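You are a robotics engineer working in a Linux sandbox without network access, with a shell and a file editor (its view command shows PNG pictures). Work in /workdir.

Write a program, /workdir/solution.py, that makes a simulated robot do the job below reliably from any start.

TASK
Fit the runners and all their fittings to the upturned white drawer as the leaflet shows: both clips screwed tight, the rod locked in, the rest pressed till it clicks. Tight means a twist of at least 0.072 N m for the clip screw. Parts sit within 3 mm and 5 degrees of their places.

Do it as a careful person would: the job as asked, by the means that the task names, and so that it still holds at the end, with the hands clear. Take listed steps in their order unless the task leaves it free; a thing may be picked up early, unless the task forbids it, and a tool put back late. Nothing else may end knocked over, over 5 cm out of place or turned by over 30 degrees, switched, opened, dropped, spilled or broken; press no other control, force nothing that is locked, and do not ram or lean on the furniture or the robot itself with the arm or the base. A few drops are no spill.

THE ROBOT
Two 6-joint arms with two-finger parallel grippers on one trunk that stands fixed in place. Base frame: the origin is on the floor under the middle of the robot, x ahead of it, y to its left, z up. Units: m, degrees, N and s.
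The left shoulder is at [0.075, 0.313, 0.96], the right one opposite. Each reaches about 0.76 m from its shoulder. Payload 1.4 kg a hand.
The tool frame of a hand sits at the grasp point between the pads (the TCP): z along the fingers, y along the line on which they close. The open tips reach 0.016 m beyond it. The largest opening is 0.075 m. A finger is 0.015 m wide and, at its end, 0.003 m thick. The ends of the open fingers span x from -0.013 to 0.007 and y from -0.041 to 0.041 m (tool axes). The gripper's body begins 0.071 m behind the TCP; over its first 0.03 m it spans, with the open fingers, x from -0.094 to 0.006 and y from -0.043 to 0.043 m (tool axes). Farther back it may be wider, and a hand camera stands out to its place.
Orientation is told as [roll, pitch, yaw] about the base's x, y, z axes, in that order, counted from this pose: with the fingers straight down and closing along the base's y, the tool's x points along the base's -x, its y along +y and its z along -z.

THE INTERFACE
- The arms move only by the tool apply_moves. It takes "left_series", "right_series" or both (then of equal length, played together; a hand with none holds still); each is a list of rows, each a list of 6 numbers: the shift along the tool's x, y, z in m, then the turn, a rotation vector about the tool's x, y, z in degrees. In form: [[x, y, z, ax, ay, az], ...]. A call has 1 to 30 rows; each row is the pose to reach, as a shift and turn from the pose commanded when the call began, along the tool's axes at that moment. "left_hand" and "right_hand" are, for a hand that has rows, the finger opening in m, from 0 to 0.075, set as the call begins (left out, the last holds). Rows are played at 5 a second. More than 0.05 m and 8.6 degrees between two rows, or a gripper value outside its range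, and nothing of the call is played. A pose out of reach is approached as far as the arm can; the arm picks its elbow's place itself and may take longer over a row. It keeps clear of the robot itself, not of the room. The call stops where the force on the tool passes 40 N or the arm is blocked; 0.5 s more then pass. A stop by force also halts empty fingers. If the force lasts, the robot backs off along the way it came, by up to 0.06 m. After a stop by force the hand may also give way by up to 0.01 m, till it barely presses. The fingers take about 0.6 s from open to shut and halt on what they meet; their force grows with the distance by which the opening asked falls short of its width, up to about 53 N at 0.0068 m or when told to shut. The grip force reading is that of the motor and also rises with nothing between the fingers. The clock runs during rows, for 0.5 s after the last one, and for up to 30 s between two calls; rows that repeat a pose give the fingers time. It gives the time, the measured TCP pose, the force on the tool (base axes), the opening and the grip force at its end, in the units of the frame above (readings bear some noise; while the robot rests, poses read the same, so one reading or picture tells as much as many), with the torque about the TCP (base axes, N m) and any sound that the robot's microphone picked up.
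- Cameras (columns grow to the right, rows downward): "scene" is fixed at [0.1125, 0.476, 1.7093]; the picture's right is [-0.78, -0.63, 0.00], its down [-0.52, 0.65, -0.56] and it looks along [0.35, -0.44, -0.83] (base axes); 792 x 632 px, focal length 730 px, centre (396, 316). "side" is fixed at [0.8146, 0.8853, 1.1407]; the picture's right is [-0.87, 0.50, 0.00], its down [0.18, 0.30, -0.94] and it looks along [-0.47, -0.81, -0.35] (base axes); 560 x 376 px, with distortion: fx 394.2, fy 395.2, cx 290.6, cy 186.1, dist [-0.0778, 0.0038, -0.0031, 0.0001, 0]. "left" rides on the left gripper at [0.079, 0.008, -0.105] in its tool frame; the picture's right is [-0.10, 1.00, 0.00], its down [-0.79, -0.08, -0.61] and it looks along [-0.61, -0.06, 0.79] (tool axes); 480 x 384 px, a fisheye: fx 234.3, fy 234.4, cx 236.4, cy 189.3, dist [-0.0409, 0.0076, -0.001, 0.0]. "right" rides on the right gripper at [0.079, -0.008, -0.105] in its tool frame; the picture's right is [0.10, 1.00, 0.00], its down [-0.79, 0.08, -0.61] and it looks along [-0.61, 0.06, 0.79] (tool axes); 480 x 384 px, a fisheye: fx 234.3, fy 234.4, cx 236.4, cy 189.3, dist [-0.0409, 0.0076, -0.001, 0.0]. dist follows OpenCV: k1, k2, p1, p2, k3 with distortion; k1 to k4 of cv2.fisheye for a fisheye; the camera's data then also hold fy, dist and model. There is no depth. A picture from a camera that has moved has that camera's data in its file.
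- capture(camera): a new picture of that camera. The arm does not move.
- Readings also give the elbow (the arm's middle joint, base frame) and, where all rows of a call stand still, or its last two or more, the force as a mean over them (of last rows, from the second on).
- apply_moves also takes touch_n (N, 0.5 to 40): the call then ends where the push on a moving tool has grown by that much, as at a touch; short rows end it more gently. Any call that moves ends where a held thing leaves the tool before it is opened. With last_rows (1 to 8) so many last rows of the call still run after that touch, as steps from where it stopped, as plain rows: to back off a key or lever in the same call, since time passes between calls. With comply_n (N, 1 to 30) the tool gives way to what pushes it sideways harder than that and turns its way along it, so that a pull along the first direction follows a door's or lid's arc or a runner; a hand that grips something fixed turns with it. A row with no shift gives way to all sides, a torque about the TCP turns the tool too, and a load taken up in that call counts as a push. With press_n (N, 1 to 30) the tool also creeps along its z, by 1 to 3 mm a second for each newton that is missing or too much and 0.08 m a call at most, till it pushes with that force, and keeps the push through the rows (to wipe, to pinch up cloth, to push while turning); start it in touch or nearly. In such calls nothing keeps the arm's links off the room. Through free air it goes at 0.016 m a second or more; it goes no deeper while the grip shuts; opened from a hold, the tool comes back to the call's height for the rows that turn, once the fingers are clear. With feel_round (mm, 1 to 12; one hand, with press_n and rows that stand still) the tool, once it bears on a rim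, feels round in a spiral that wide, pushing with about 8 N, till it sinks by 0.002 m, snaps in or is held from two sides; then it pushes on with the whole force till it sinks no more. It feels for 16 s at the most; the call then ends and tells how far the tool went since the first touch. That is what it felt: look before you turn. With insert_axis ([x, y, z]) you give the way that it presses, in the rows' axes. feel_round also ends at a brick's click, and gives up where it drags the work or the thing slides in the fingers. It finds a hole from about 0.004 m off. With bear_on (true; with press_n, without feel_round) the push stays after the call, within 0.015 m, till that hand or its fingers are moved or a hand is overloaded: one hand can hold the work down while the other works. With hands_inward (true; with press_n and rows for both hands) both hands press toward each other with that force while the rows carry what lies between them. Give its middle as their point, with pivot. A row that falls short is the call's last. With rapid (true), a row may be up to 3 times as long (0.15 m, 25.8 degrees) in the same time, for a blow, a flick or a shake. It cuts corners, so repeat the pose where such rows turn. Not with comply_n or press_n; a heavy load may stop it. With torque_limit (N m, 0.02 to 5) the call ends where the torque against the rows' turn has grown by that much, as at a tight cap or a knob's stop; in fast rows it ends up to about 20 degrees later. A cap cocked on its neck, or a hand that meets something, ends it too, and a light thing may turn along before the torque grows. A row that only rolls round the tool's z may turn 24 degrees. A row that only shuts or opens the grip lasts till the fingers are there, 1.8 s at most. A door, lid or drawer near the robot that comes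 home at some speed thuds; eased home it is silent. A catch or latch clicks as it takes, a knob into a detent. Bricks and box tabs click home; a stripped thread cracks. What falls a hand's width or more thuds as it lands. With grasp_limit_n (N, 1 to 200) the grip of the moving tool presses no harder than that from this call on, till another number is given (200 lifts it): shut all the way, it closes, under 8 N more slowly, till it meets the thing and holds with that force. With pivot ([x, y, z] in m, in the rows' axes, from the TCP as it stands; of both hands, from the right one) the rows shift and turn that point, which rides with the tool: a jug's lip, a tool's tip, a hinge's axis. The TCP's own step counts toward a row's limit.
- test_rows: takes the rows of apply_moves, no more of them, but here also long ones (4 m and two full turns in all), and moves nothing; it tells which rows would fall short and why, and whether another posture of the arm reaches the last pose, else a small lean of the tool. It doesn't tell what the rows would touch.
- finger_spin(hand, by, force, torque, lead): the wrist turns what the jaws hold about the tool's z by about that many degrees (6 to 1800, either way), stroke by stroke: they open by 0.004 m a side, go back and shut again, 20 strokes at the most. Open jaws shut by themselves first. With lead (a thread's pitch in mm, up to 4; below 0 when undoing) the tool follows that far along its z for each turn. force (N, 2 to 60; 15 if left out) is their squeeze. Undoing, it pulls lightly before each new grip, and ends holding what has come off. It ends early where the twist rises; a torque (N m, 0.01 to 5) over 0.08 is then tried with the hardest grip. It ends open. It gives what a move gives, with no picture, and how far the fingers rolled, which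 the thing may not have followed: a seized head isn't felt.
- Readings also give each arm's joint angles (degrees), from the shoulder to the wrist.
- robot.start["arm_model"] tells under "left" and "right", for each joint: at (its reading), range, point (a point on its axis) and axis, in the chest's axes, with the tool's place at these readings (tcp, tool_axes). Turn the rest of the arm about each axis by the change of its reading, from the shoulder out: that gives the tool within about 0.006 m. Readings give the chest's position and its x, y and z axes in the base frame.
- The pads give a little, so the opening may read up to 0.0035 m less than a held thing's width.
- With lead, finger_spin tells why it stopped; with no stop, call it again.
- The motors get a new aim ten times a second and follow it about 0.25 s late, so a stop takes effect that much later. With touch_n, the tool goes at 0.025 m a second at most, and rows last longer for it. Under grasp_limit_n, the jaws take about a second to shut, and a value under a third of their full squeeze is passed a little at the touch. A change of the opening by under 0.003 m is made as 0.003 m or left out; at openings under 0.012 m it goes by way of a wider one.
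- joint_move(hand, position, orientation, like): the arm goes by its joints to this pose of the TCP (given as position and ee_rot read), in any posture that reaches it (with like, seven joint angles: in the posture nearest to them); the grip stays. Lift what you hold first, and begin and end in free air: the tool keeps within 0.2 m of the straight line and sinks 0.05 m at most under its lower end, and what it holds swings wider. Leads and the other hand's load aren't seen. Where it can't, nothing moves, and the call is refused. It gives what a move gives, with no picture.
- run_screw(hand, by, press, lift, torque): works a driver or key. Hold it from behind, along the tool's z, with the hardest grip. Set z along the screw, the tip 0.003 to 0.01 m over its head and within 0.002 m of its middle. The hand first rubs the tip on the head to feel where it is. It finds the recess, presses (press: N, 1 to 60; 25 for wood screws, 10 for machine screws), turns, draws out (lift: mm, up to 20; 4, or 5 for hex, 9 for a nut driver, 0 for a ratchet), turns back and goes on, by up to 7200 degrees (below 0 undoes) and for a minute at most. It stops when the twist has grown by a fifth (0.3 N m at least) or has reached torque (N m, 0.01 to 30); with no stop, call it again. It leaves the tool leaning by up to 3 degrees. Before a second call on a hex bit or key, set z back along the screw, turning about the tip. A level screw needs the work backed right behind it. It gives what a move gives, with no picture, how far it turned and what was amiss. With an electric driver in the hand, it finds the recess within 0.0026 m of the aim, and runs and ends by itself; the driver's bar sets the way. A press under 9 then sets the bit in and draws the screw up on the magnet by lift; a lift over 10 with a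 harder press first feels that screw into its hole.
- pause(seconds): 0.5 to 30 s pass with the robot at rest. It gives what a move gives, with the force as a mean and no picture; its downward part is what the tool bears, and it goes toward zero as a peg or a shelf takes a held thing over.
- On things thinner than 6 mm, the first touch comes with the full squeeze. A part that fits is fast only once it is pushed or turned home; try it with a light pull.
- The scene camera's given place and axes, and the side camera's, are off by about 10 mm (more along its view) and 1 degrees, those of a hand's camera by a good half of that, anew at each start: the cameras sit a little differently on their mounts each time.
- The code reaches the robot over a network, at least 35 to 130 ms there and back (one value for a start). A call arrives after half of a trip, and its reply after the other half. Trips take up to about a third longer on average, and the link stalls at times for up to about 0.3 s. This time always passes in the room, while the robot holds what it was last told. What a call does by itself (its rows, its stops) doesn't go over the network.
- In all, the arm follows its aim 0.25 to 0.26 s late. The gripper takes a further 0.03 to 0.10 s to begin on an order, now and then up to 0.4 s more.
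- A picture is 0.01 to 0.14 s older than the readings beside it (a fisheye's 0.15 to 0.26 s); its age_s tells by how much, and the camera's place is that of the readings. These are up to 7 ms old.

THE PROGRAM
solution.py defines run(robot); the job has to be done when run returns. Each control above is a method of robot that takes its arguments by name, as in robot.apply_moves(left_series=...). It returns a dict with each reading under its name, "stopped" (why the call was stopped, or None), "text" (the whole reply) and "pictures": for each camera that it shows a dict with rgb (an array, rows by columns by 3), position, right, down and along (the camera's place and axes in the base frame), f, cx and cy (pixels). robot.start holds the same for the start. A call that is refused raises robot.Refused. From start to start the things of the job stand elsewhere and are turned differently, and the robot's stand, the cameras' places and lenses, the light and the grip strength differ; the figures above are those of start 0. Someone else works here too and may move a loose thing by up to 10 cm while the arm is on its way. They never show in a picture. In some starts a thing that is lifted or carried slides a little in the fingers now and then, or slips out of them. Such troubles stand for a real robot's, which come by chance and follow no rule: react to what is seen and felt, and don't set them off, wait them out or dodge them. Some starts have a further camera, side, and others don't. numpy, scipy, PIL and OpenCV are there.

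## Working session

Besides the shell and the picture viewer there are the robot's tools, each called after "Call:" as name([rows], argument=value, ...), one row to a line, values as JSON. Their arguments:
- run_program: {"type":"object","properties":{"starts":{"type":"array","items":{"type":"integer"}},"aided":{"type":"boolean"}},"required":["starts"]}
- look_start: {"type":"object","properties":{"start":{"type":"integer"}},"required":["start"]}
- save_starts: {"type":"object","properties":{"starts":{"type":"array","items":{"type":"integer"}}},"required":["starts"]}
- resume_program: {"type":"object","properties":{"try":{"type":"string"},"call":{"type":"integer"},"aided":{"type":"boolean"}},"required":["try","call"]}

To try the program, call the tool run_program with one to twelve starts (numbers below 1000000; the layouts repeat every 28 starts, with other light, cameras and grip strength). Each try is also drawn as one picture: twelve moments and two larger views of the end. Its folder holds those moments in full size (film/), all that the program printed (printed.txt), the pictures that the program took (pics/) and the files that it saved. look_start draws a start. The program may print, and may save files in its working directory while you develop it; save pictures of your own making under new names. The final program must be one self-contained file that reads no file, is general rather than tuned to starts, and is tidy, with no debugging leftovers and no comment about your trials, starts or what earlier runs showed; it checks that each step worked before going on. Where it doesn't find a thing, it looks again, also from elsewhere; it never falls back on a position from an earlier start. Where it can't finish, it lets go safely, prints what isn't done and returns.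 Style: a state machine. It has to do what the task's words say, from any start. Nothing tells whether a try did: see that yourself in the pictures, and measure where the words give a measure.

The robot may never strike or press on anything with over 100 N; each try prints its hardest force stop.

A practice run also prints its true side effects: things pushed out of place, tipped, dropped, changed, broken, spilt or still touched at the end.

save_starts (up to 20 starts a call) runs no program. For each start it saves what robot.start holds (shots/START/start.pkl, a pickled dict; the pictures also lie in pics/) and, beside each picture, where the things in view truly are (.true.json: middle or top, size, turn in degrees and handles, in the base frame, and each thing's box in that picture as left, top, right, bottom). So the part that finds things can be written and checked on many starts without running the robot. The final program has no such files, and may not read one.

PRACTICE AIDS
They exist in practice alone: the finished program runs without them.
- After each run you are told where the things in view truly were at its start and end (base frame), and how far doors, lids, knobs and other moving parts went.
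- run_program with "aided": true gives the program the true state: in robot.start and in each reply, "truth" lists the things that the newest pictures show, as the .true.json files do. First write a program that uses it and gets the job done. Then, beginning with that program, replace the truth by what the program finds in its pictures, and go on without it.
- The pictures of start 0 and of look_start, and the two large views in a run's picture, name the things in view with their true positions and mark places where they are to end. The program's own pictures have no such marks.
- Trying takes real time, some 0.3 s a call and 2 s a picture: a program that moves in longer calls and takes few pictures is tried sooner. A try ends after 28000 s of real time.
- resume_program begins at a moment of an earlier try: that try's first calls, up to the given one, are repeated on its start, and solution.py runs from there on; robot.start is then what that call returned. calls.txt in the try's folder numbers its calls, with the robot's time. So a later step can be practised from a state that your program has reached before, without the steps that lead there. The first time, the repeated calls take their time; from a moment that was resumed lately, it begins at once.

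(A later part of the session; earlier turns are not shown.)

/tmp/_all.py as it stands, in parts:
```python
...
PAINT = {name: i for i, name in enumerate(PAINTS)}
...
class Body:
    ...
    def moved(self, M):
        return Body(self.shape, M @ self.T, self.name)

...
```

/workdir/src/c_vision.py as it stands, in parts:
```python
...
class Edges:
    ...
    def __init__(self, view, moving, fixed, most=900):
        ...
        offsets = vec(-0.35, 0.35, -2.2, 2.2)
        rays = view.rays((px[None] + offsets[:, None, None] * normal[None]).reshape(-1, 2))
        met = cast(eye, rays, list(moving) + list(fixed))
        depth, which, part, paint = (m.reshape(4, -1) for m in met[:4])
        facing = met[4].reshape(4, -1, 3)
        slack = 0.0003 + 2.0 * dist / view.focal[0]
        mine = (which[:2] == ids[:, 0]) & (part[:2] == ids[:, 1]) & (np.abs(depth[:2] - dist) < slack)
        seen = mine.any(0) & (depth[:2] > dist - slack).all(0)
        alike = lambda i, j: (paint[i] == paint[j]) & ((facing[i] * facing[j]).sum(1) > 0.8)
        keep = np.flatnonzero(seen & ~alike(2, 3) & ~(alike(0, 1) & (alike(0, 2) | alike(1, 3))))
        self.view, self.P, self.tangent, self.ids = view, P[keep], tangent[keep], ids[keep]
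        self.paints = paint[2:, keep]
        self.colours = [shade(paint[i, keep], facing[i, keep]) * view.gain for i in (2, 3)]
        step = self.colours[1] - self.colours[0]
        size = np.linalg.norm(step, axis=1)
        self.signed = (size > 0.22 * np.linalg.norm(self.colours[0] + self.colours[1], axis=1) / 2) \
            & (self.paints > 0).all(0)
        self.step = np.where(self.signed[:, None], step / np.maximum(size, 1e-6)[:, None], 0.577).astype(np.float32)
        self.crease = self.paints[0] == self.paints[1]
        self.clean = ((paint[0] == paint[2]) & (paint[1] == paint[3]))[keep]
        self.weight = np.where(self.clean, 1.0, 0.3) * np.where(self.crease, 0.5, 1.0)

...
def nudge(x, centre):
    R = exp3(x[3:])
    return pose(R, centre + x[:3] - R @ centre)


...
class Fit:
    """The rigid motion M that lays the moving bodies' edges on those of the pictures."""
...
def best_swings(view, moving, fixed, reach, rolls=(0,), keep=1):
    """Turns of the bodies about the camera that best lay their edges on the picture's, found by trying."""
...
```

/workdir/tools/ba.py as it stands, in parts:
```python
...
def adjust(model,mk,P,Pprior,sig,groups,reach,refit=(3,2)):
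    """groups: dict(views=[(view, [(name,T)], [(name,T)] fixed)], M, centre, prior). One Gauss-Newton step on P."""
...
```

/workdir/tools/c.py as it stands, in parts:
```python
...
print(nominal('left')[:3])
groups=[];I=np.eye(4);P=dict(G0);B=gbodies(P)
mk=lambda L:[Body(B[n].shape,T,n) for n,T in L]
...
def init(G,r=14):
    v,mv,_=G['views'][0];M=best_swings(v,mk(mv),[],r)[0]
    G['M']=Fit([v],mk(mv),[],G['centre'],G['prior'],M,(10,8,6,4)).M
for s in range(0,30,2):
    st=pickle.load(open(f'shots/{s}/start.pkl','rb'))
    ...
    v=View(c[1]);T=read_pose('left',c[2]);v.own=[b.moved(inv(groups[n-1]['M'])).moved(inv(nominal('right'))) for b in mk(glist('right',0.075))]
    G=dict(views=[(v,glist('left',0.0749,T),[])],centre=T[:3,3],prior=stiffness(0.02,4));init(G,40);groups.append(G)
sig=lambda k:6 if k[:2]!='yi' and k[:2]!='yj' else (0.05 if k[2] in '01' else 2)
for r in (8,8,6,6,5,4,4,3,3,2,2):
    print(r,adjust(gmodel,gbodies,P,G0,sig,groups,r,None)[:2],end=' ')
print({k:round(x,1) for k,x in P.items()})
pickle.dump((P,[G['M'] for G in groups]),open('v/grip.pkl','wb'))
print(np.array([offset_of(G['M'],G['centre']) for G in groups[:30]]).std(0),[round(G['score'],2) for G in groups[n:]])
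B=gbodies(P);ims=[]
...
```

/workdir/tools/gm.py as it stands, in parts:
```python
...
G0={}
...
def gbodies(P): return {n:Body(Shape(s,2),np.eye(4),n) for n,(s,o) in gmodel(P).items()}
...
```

View /workdir/v/a.png

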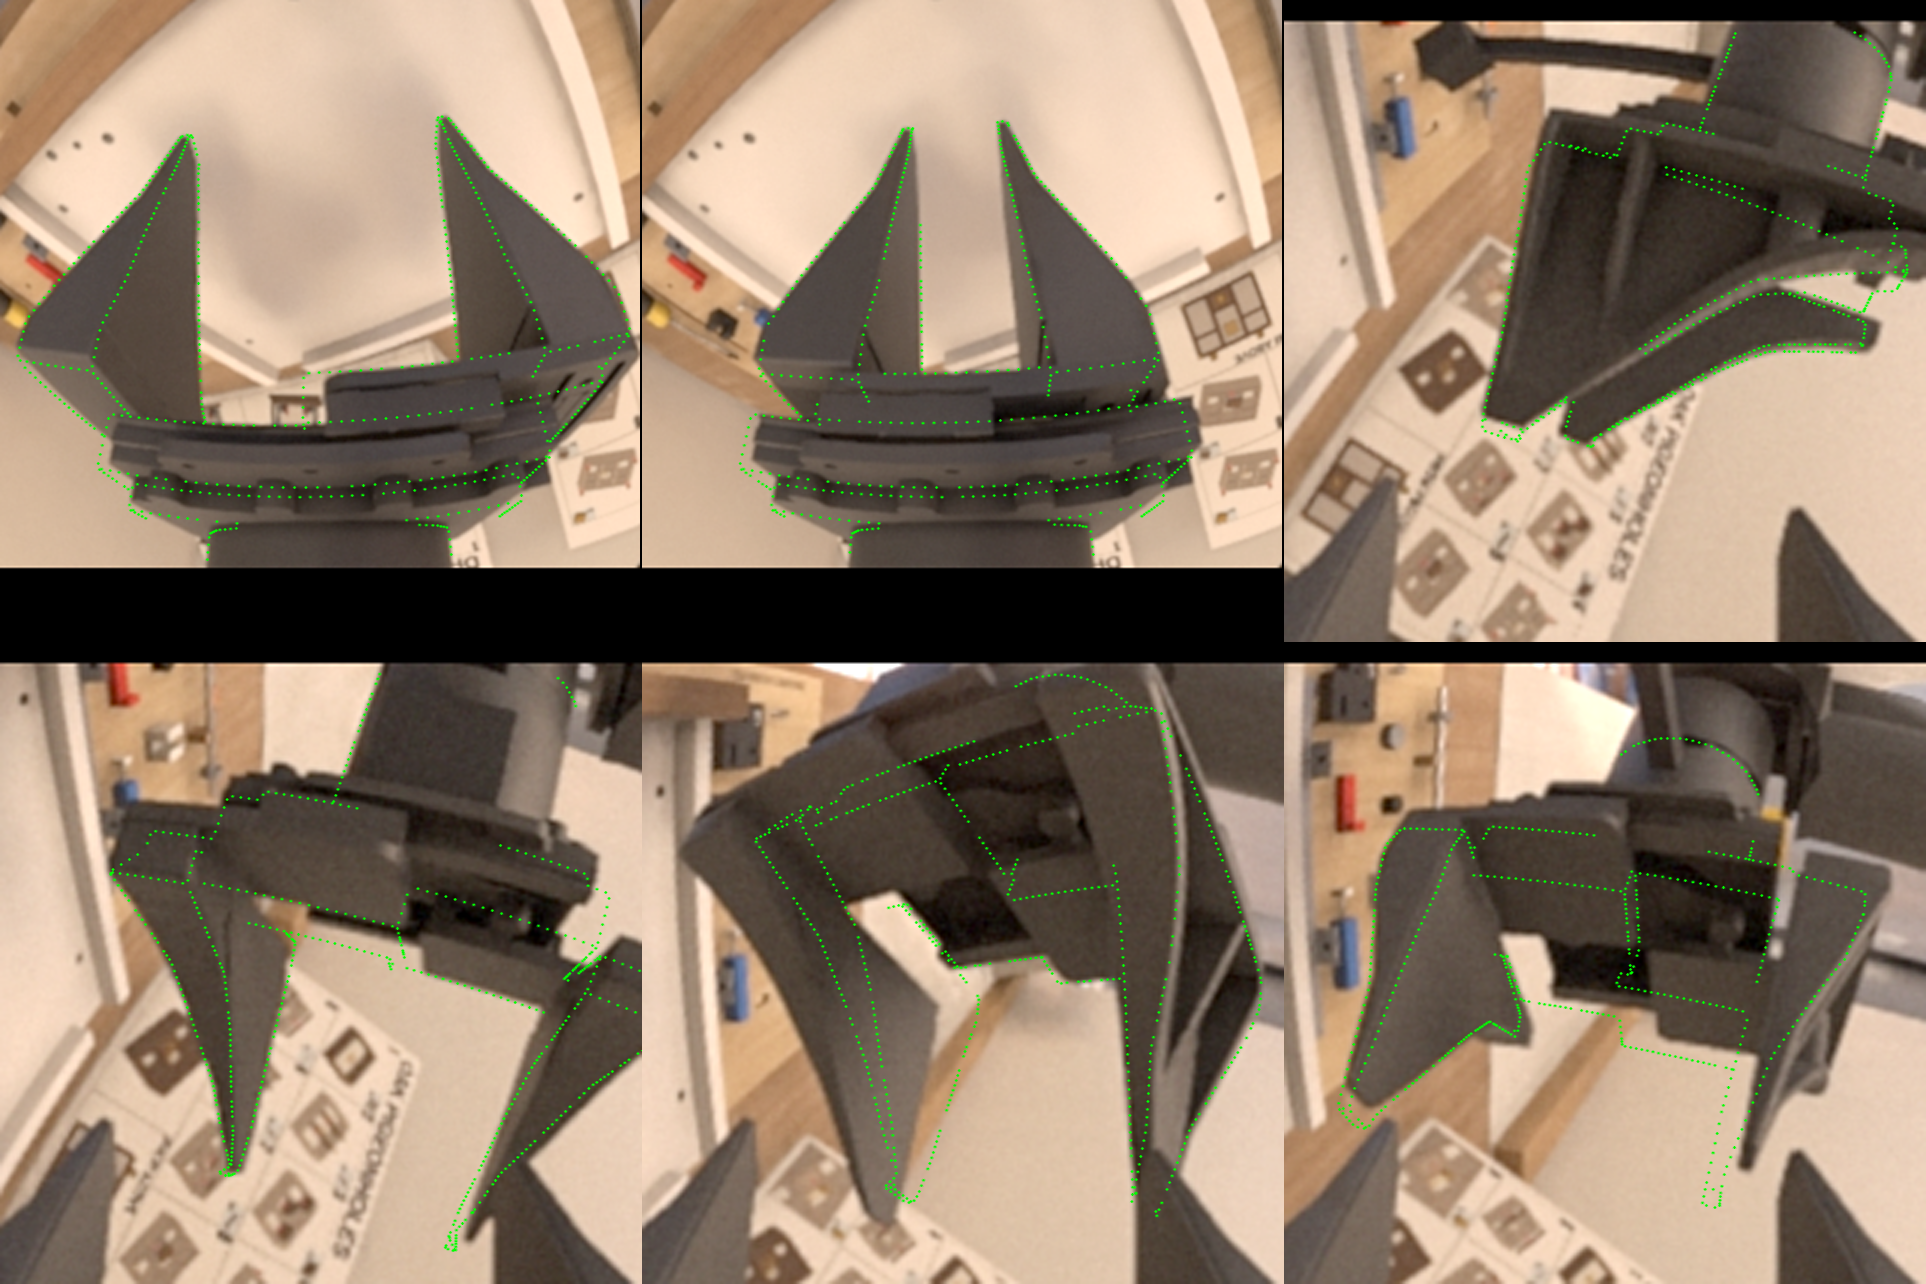

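```bash
cd /workdir; python3 - <<'E'
import re
s=open('src/c_vision.py').read()
s=s.replace("""            & (self.paints > 0).all(0)
""","""            & ((self.paints > 0).all(0) | (self.paints == PAINT['hand']).any(0))
""")
s=s.replace("""        alike = lambda i, j: (paint[i] == paint[j]) & ((facing[i] * facing[j]).sum(1) > 0.8)
""","""        dull = (paint == PAINT['hand']) | (paint == PAINT['black'])
        alike = lambda i, j: (paint[i] == paint[j]) & ((facing[i] * facing[j]).sum(1) > 0.8) | dull[i] & dull[j]
""")
open('src/c_vision.py','w').write(s)
s=open('tools/c.py').read()
s=s.replace("P=dict(G0);","G0.update(z0=12,xf0=-3,xf1=-6,xf2=-15,xf3=-27,xf4=-43,xf5=-62,xf6=-94,xf7=-94,xn6=7,xn7=7,sy=-36);P=dict(G0);")
s=s.replace("init(G,40);groups.append(G)","multi(G);groups.append(G)")
s=s.replace("for s in range(0,30,2)","""rng=np.random.default_rng(0)
def multi(G):
    v,mv,_=G['views'][0];best=None
    for k in range(14):
        M0=nudge(rng.normal(size=6)*np.r_[.008,.008,.008,.06,.06,.06],G['centre'])@G.get('M',I) if k else G.get('M',I)
        M=best_swings(v,[b.moved(M0) for b in mk(mv)],[],30)[0]@M0
        F=Fit([v],mk(mv),[],G['centre'],G['prior'],M,(14,10,8,6,4,3))
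        if best is None or F.score>best.score: best=F
    G['M']=best.M
for s in range(0,30,1)""")
s=s.replace("""    print(r,adjust(gmodel,gbodies,P,G0,sig,groups,r,None)[:2],end=' ')""","""    a=adjust(gmodel,gbodies,P,G0,sig,groups,r,None)[:2]
    if r==5:
        B=gbodies(P)
        for G in groups[n:]: multi(G)
print(a)""").replace("(8,8,6,6,5,4,4,3,3,2,2)","(6,6,4,4,3,5,4,4,3,3,5,4,3,3,2,2,2,1.5,1.5)").replace("round(G['score'],2)","round(float(G['score']),2)").replace("groups[:30]","groups[:60]")
open('tools/c.py','w').write(s)
E
export OMP_NUM_THREADS=1; time python3 tools/c.py; cp tools/c.py tools/fit_grip.py
```

```text
[[-0.0981 -0.7875 -0.6084  0.0794]
 [ 0.9952 -0.0777 -0.06    0.0078]
 [-0.     -0.6114  0.7913 -0.1047]]
(np.float64(0.5221912020985929), 76)
{'xn0': 6.6, 'xf0': -3.9, 'yi0': -0.0, 'yj0': -0.0, 'yo0': 2.5, 'yf0': 3.4, 'xn1': 6.4, 'xf1': -5.6, 'yi1': 0.0, 'yj1': -0.0, 'yo1': 3.1, 'yf1': 3.8, 'xn2': 6.7, 'xf2': -16.3, 'yi2': 0.6, 'yj2': -0.1, 'yo2': 5.0, 'yf2': 5.7, 'xn3': 7.0, 'xf3': -29.0, 'yi3': 1.5, 'yj3': 0.8, 'yo3': 7.4, 'yf3': 8.2, 'xn4': 7.3, 'xf4': -43.0, 'yi4': 2.7, 'yj4': 1.7, 'yo4': 13.9, 'yf4': 14.9, 'xn5': 7.1, 'xf5': -58.5, 'yi5': 3.4, 'yj5': 3.3, 'yo5': 20.0, 'yf5': 20.6, 'xn6': 9.4, 'xf6': -95.1, 'yi6': 5.6, 'yj6': 4.7, 'yo6': 22.8, 'yf6': 25.7, 'xn7': 3.9, 'xf7': -92.8, 'yi7': 7.5, 'yj7': 8.9, 'yo7': 25.1, 'yf7': 23.5, 'z0': 9.6, 'sx1': 5.7, 'sx0': -41.7, 'sz1': -70.6, 'sz0': -77.0, 'sy': -35.1, 'bx1': -0.1, 'bx0': -85.3, 'by': 39.4, 'bz1': -76.7, 'bz0': -91.5, 'cr': 28.4, 'cz': -151.4, 'px1': -8.5, 'py': 37.5, 'pz0': -97.7}
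[0.0034 0.003  0.0033 0.0136 0.0076 0.0066] [0.61, 0.64, 0.65, 0.61, 0.64, 0.53, 0.63, 0.72, 0.59, 0.57, 0.59, 0.58, 0.54, 0.5]
real	0m40.478s
user	0m39.622s
sys	0m0.839s
```

View /workdir/v/a.png

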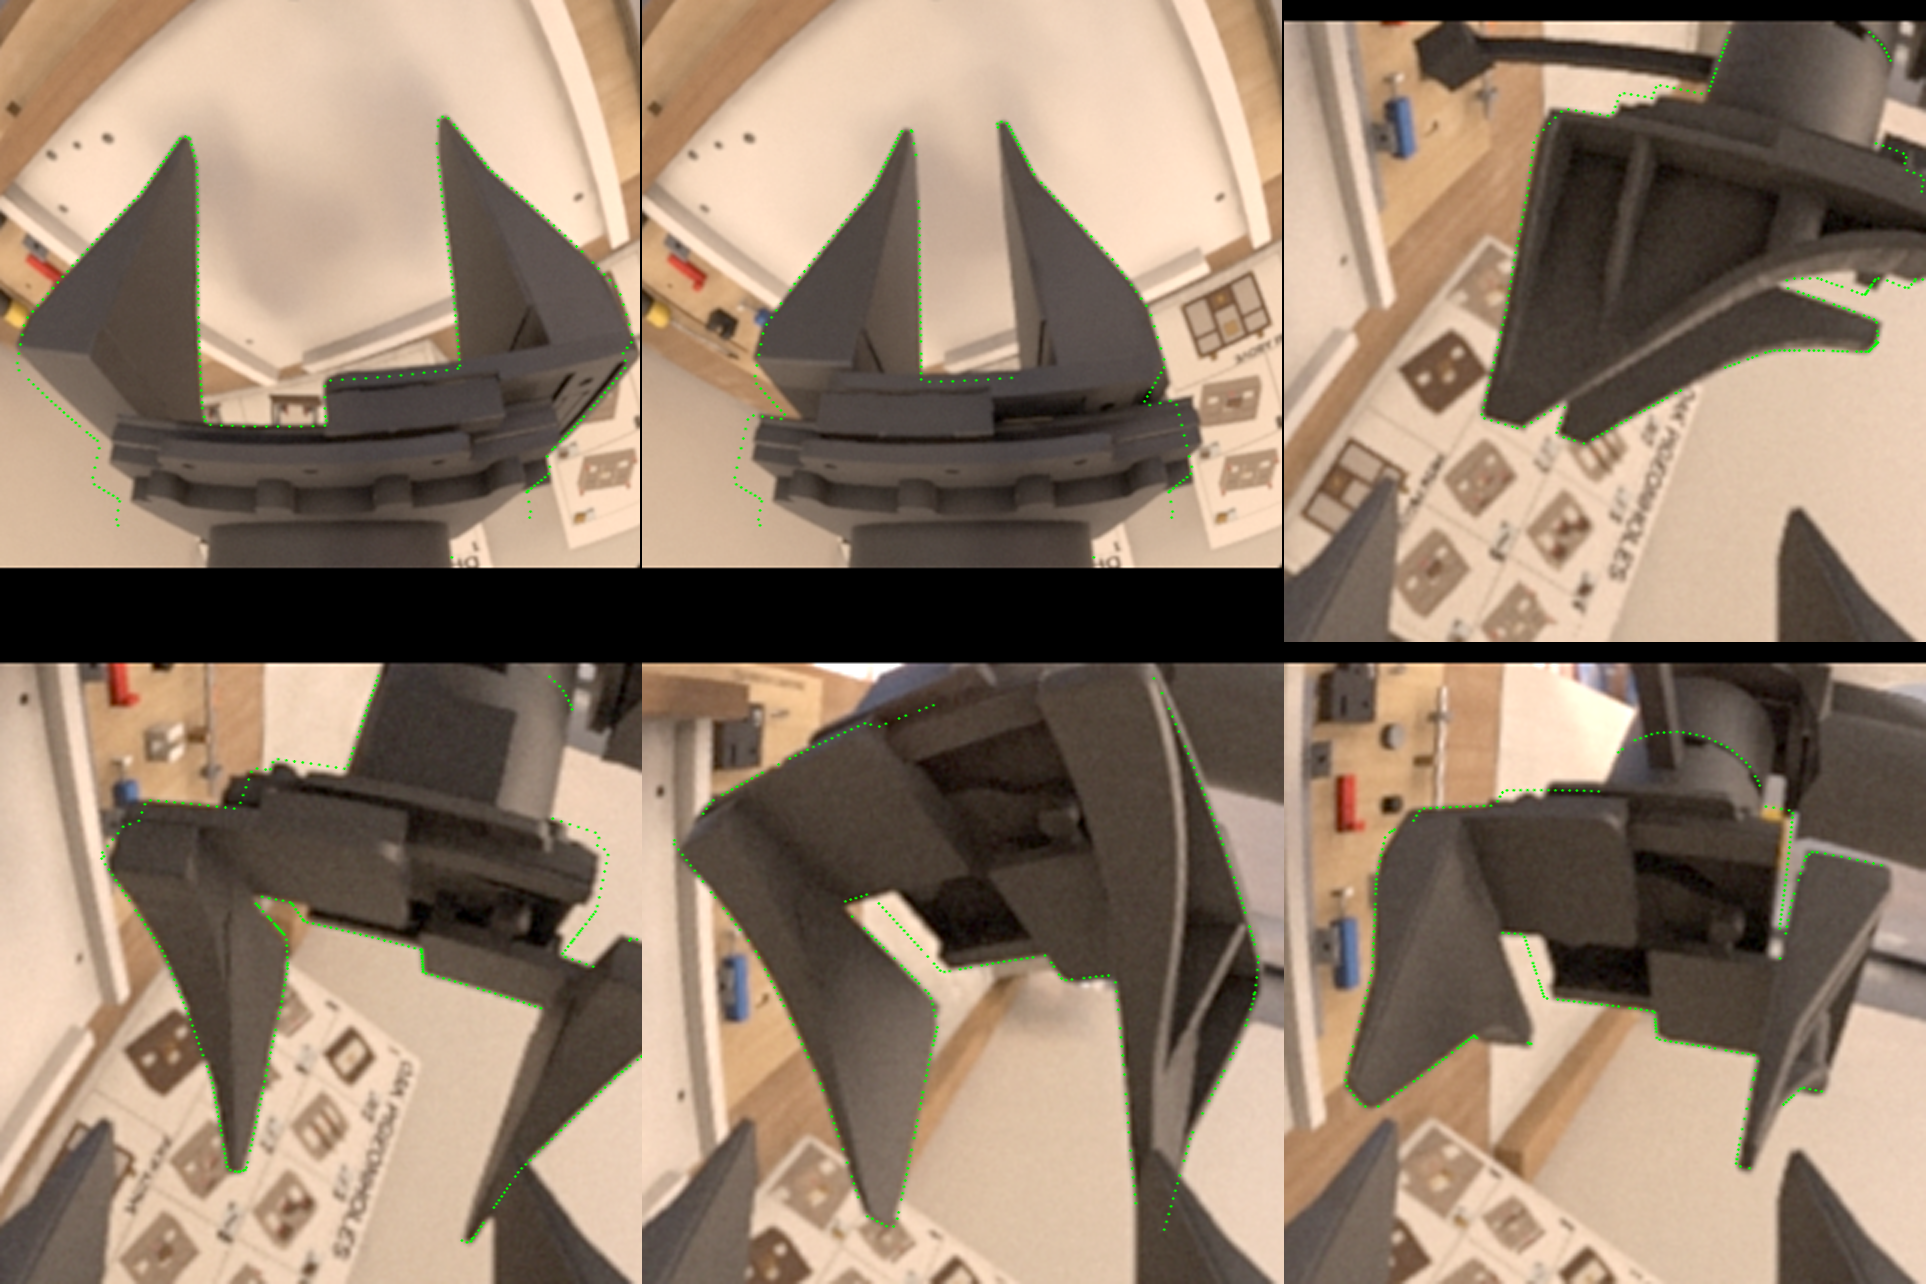

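```bash
cd /workdir && ls -la . src tools runs v | head -120
```

```text
.:
total 48
drwxr-xr-x  9 agent agent 4096 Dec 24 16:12 .
drwxr-xr-x 22 root  root  4096 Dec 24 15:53 ..
drwxr-xr-x  2 agent agent 4096 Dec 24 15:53 pics
drwxr-xr-x 10 agent agent 4096 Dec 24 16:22 runs
drwxr-xr-x 32 agent agent 4096 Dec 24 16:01 shots
-rw-r--r--  1 agent agent 6811 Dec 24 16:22 solution.py
drwxr-xr-x  2 agent agent 4096 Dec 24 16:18 src
drwxr-xr-x  3 agent agent 4096 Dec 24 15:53 start0
drwxr-xr-x  2 agent agent 4096 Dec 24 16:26 tools
drwxr-xr-x  2 agent agent 4096 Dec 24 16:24 v

runs:
total 40
drwxr-xr-x 10 agent agent 4096 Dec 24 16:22 .
drwxr-xr-x  9 agent agent 4096 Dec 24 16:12 ..
drwxr-xr-x  3 agent agent 4096 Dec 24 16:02 003_start15
drwxr-xr-x  4 agent agent 4096 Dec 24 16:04 004_start0
drwxr-xr-x  4 agent agent 4096 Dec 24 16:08 005_start15
drwxr-xr-x  4 agent agent 4096 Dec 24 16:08 005_start20
drwxr-xr-x  4 agent agent 4096 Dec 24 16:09 006_start20
drwxr-xr-x  4 agent agent 4096 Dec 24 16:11 007_start16
drwxr-xr-x  4 agent agent 4096 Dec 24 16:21 008_start10
drwxr-xr-x  4 agent agent 4096 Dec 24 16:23 009_start10

src:
total 56
drwxr-xr-x 2 agent agent  4096 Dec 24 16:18 .
drwxr-xr-x 9 agent agent  4096 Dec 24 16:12 ..
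-rw-r--r-- 1 agent agent  4705 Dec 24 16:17 a_base.py
-rw-r--r-- 1 agent agent  6108 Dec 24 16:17 b_shapes.py
-rw-r--r-- 1 agent agent 12411 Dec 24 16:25 c_vision.py
-rw-r--r-- 1 agent agent  1296 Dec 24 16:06 x_simple.py
-rw-r--r-- 1 agent agent  1483 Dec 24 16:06 x_survey.py
-rw-r--r-- 1 agent agent   648 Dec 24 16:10 x_survey2.py
-rw-r--r-- 1 agent agent   810 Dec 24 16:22 x_survey3.py

tools:
total 52
drwxr-xr-x 2 agent agent 4096 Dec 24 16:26 .
drwxr-xr-x 9 agent agent 4096 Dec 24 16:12 ..
-rw-r--r-- 1 agent agent  471 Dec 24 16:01 a.py
-rw-r--r-- 1 agent agent  894 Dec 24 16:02 b.py
-rw-r--r-- 1 agent agent 2601 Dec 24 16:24 ba.py
-rw-r--r-- 1 agent agent 2621 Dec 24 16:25 c.py
-rw-r--r-- 1 agent agent  631 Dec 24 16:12 crops.py
-rw-r--r-- 1 agent agent 1662 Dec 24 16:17 dev.py
-rw-r--r-- 1 agent agent 2621 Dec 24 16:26 fit_grip.py
-rw-r--r-- 1 agent agent 1768 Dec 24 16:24 gm.py
-rw-r--r-- 1 agent agent  772 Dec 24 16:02 m.py
-rw-r--r-- 1 agent agent 5116 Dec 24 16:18 pm.py

v:
total 5036
drwxr-xr-x 2 agent agent    4096 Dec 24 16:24 .
drwxr-xr-x 9 agent agent    4096 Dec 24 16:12 ..
-rw-r--r-- 1 agent agent 2797118 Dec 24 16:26 a.png
-rw-r--r-- 1 agent agent 2333198 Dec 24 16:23 b.png
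-rw-r--r-- 1 agent agent   13242 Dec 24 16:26 grip.pkl
```

```bash
cd /workdir && cat src/a_base.py src/b_shapes.py
```

```text
import math
import time

import cv2
import numpy as np
from scipy.spatial import ConvexHull
from scipy.spatial.transform import Rotation

MM = 1e-3
EX, EY, EZ = np.eye(3)
DOWN = np.diag([-1.0, 1.0, -1.0])


# ---------------------------------------------------------------- rigid motions

def vec(*values):
    return np.array(values, float)


def unit(v):
    return v / max(np.linalg.norm(v), 1e-12)


def norm(v):
    return float(np.linalg.norm(v))


def exp3(w):
    return cv2.Rodrigues(np.asarray(w, float))[0]


def log3(R):
    return Rotation.from_matrix(R).as_rotvec()


def turn(axis, degrees):
    return exp3(unit(np.asarray(axis, float)) * math.radians(degrees))


def angle(R):
    return math.degrees(math.acos(min(1.0, max(-1.0, (R[0, 0] + R[1, 1] + R[2, 2] - 1) / 2))))


def between(a, b):
    return math.degrees(math.acos(min(1.0, max(-1.0, float(unit(a) @ unit(b))))))


def pose(R=None, p=(0, 0, 0)):
    T = np.eye(4)
    if R is not None:
        T[:3, :3] = R
    T[:3, 3] = p
    return T


def inv(T):
    return pose(T[:3, :3].T, -T[:3, :3].T @ T[:3, 3])


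def apply(T, points):
    return np.asarray(points) @ T[:3, :3].T + T[:3, 3]


def shifted(T, d):
    return pose(T[:3, :3], T[:3, 3] + d)


def blend(A, B, s):
    R = A[:3, :3] @ exp3(s * log3(A[:3, :3].T @ B[:3, :3]))
    return pose(R, A[:3, 3] + s * (B[:3, 3] - A[:3, 3]))


def gap(A, B):
    return norm(A[:3, 3] - B[:3, 3]), angle(A[:3, :3].T @ B[:3, :3])


def from_rpy(rpy):
    return Rotation.from_euler('xyz', rpy, degrees=True).as_matrix() @ DOWN


# ---------------------------------------------------------------- arm kinematics

UPPER, FORE, LINK, FORE_BEND = 0.264, 0.25226, 0.074, math.radians(13.76)
WRIST = vec(-0.044, 0, -0.1663)
LOW = np.radians([-140, -88, 2, -88, -88, -118])
HIGH = np.radians([140, 118, 175, 88, 88, 118])
SIGN = {'left': 1, 'right': -1}


def rot_x(a):
    c, s = math.cos(a), math.sin(a)
    return np.array([[1, 0, 0], [0, c, -s], [0, s, c]])


def rot_y(a):
    c, s = math.cos(a), math.sin(a)
    return np.array([[c, 0, s], [0, 1, 0], [-s, 0, c]])


def rot_z(a):
    c, s = math.cos(a), math.sin(a)
    return np.array([[c, -s, 0], [s, c, 0], [0, 0, 1]])


def shoulder(hand):
    return vec(0.06, 0.3 * SIGN[hand], 0.96)


def chain(hand, q):
    """The tool's pose, and a point on each joint's axis with that axis."""
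    Z = rot_z(q[0])
    along = lambda a: Z @ vec(math.sin(a), 0, math.cos(a))
    p1 = shoulder(hand) + 0.02 * Z[:, 0]
    p2 = p1 + UPPER * along(q[1])
    p3 = p2 + FORE * along(q[1] + q[2] - FORE_BEND)
    p4 = p3 + LINK * along(q[1] + q[2] + q[3])
    R4 = Z @ rot_y(q[1] + q[2] + q[3])
    R = R4 @ rot_x(q[4]) @ rot_z(q[5])
    points = np.array([shoulder(hand), p1, p2, p3, p4, p4])
    axes = np.array([EZ, Z[:, 1], Z[:, 1], Z[:, 1], R4[:, 0], R[:, 2]])
    return pose(R, p4 - R @ WRIST), points, axes


def forward(hand, q):
    return chain(hand, q)[0]


def jacobian(hand, q):
    T, points, axes = chain(hand, q)
    return np.vstack([np.cross(axes, T[:3, 3] - points).T, axes.T])


def solve_many(hand, R, p):
    """Elbow-up joint angles for many tool poses, and their room (degrees) to the nearest limit."""
    w = p + R @ WRIST - shoulder(hand)
    q0 = np.arctan2(w[:, 1], w[:, 0])
    c, s = np.cos(q0)[:, None], np.sin(q0)[:, None]
    radial, side = c * R[:, 0] + s * R[:, 1], c * R[:, 1] - s * R[:, 0]
    q4 = -np.arcsin(np.clip(side[:, 2], -1, 1))
    q5 = np.arctan2(side[:, 0], side[:, 1])
    total = np.arctan2(radial[:, 2], R[:, 2, 2]) % (2 * math.pi)
    r = np.hypot(w[:, 0], w[:, 1]) - 0.02 - LINK * np.sin(total)
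    z = w[:, 2] - LINK * np.cos(total)
    cosine = (r * r + z * z - UPPER ** 2 - FORE ** 2) / (2 * UPPER * FORE)
    bend = np.arccos(np.clip(cosine, -1, 1))
    q1 = np.arctan2(r, z) - np.arctan2(FORE * np.sin(bend), UPPER + FORE * np.cos(bend))
    q2 = bend + FORE_BEND
    q = np.stack([q0, q1, q2, total - q1 - q2, q4, q5], 1)
    room = np.degrees(np.minimum(q - LOW, HIGH - q).min(1))
    stretch = np.where(cosine < 1, (np.degrees(bend) - 16) / 2, -8 - 300 * (cosine - 1))
    return q, np.minimum(room, stretch)


def solve(hand, T):
    q, room = solve_many(hand, T[None, :3, :3], T[None, :3, 3])
    return q[0], float(room[0])


def read_joints(hand, reply):
    a = reply[hand + '_joint angles']
    m = -SIGN[hand]
    return np.radians([m * a[0], a[1], a[3], a[4], m * (a[5] - 90), m * a[6]])


def read_pose(hand, reply):
    return pose(from_rpy(reply[hand + '_ee_rot']), reply[hand + '_position'])


def rows_of(start, poses):
    back = inv(start)
    steps = [back @ T for T in poses]
    return [[float(v) for v in np.r_[S[:3, 3], np.degrees(log3(S[:3, :3]))]] for S in steps]


# ---------------------------------------------------------------- shapes: unions of convex solids, in mm

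PAINTS = {
    'unknown': (120, 110, 100), 'table': (150, 108, 76), 'board': (178, 138, 88), 'block': (150, 104, 60),
    'white': (215, 198, 184), 'walnut': (120, 80, 50), 'pit': (62, 46, 30), 'bore': (105, 92, 82),
    'black': (42, 38, 36), 'deep': (20, 18, 17), 'steel': (122, 116, 116), 'grey': (112, 106, 102),
    'red': (160, 36, 30), 'blue': (48, 72, 128), 'orange': (205, 92, 26), 'ivory': (200, 185, 162),
    'hand': (46, 42, 41), 'yellow': (200, 150, 50), 'paper': (205, 185, 162)}
PAINT = {name: i for i, name in enumerate(PAINTS)}
COLOURS = np.array(list(PAINTS.values()), np.float32)
MARK = 0.04


def box(paint, x0, x1, y0, y1, z0, z1):
    return paint, np.array([[x, y, z] for x in (x0, x1) for y in (y0, y1) for z in (z0, z1)], float)


def soft_box(paint, x0, x1, y0, y1, z0, z1, r):
    """A box with edges rounded by r."""
    h = math.sqrt(0.5)
    octant = np.array([[1, 0, 0], [0, 1, 0], [0, 0, 1], [h, h, 0], [h, 0, h], [0, h, h]]) * r
    inner = box(paint, x0 + r, x1 - r, y0 + r, y1 - r, z0 + r, z1 - r)[1]
    signs = box(paint, -1, 1, -1, 1, -1, 1)[1]
    return paint, np.vstack([c + s * octant for c, s in zip(inner, signs)])


def lathe(paint, x, y, profile, axis=2, sides=20):
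    """A convex body of revolution; profile lists (radius, place along the axis)."""
    a = np.arange(sides) * 2 * math.pi / sides
    grow = 2 / (1 + math.cos(math.pi / sides))
    V = np.vstack([np.c_[x + grow * r * np.cos(a), y + grow * r * np.sin(a), np.full(sides, z)] for r, z in profile])
    return paint, np.roll(V, axis - 2, 1)


def peg(paint, x, y, r, z0, z1, axis=2, sides=20):
    return lathe(paint, x, y, [(r, z0), (r, z1)], axis, sides)


def round_hole(paint, x, y, r, z):
    return peg(paint, x, y, r, z - MARK, z + MARK, sides=16)


def slot_hole(paint, x, y, length, width, z):
    return box(paint, x - length / 2, x + length / 2, y - width / 2, y + width / 2, z - MARK, z + MARK)


def mirrored(solids, side):
    return [(paint, V * [1, side, 1]) for paint, V in solids]


class Solid:
    def __init__(self, paint, V):
        self.paint, self.V = PAINT[paint], V
        hull = ConvexHull(V)
        planes, face = [], []
        for e in hull.equations:
            same = [i for i, p in enumerate(planes) if p[:3] @ e[:3] > 1 - 1e-7]
            face.append(same[0] if same else len(planes))
            if not same:
                planes.append(e)
        self.N, self.D = np.array(planes)[:, :3], np.array(planes)[:, 3]
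        self.edges = [(*np.delete(hull.simplices[i], k), face[i], face[j])
                      for i, near in enumerate(hull.neighbors) for k, j in enumerate(near) if face[i] < face[j]]
        self.centre = (V.min(0) + V.max(0)) / 2
        self.radius = np.linalg.norm(V - self.centre, axis=1).max()
        self.flat = np.ptp(V, axis=0).min() < 3 * MARK * MM


class Shape:
    """Convex solids with points spread along their edges."""

    def __init__(self, solids, spacing):
        self.solids = [Solid(paint, V * MM) for paint, V in solids]
        self.V = np.vstack([s.V for s in self.solids])
        self.centre = (self.V.min(0) + self.V.max(0)) / 2
        self.radius = np.linalg.norm(self.V - self.centre, axis=1).max()
        rows, first = [], 0
        for k, s in enumerate(self.solids):
            for a, b, f, g in s.edges:
                length = norm(s.V[a] - s.V[b])
                if length < 4 * MARK * MM or (s.flat and max(s.N[f][2], s.N[g][2]) < 0.9):
                    continue
                n = max(1, round(length / (spacing * MM * (0.5 if s.flat else 1))))
                rows += [[k, first + a, first + b, (i + 0.5) / n, *s.N[f], *s.N[g]] for i in range(n)]
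            first += len(s.V)
        rows = np.array(rows)
        self.owner, self.a, self.b = rows[:, :3].astype(int).T
        self.t, self.n1, self.n2 = rows[:, 3:4], rows[:, 4:7], rows[:, 7:10]
        self.points = self.V[self.a] * (1 - self.t) + self.V[self.b] * self.t
        along = self.V[self.b] - self.V[self.a]
        self.tangents = along / np.linalg.norm(along, axis=1, keepdims=True)
        self.crease = (self.n1 * self.n2).sum(1) < math.cos(math.radians(40))


class Body:
    """A shape at a pose."""

    def __init__(self, shape, T, name=''):
        self.shape, self.T, self.name = shape, T, name

    def moved(self, M):
        return Body(self.shape, M @ self.T, self.name)

    def centre(self):
        return apply(self.T, self.shape.centre)


def cast(origin, rays, bodies):
    """For unit rays from one origin: depth, body, solid, paint and normal of what each meets first."""
    n = len(rays)
    depth, which, part = np.full(n, np.inf), np.full(n, -1), np.full(n, -1)
    paint, normal = np.zeros(n, int), np.zeros((n, 3))
    for b, body in enumerate(bodies):
        R = body.T[:3, :3]
        o = (origin - body.T[:3, 3]) @ R
        near = _toward(rays, R @ (body.shape.centre - o), body.shape.radius)
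        if not len(near):
            continue
        local = rays[near] @ R
        for k, s in enumerate(body.shape.solids):
            pick = _toward(local, s.centre - o, s.radius)
            if not len(pick):
                continue
            outside = s.N @ o + s.D
            slope = s.N @ local[pick].T
            front = np.flatnonzero(outside > 0)
            if not len(front):
                continue
            enter = outside[front, None] / np.maximum(-slope[front], 1e-12)
            leave = (-outside[outside <= 0, None] / np.maximum(slope[outside <= 0], 1e-12)).min(0)
            t = enter.max(0)
            hit = (t < leave) & (t < depth[near[pick]])
            at = near[pick[hit]]
            depth[at], which[at], part[at], paint[at] = t[hit], b, k, s.paint
            normal[at] = s.N[front[enter[:, hit].argmax(0)]] @ R.T
    return depth, which, part, paint, normal


def _toward(rays, centre, radius):
    reach = centre @ centre - radius * radius
    return np.arange(len(rays)) if reach <= 0 else np.flatnonzero(rays @ centre > math.sqrt(reach))
```

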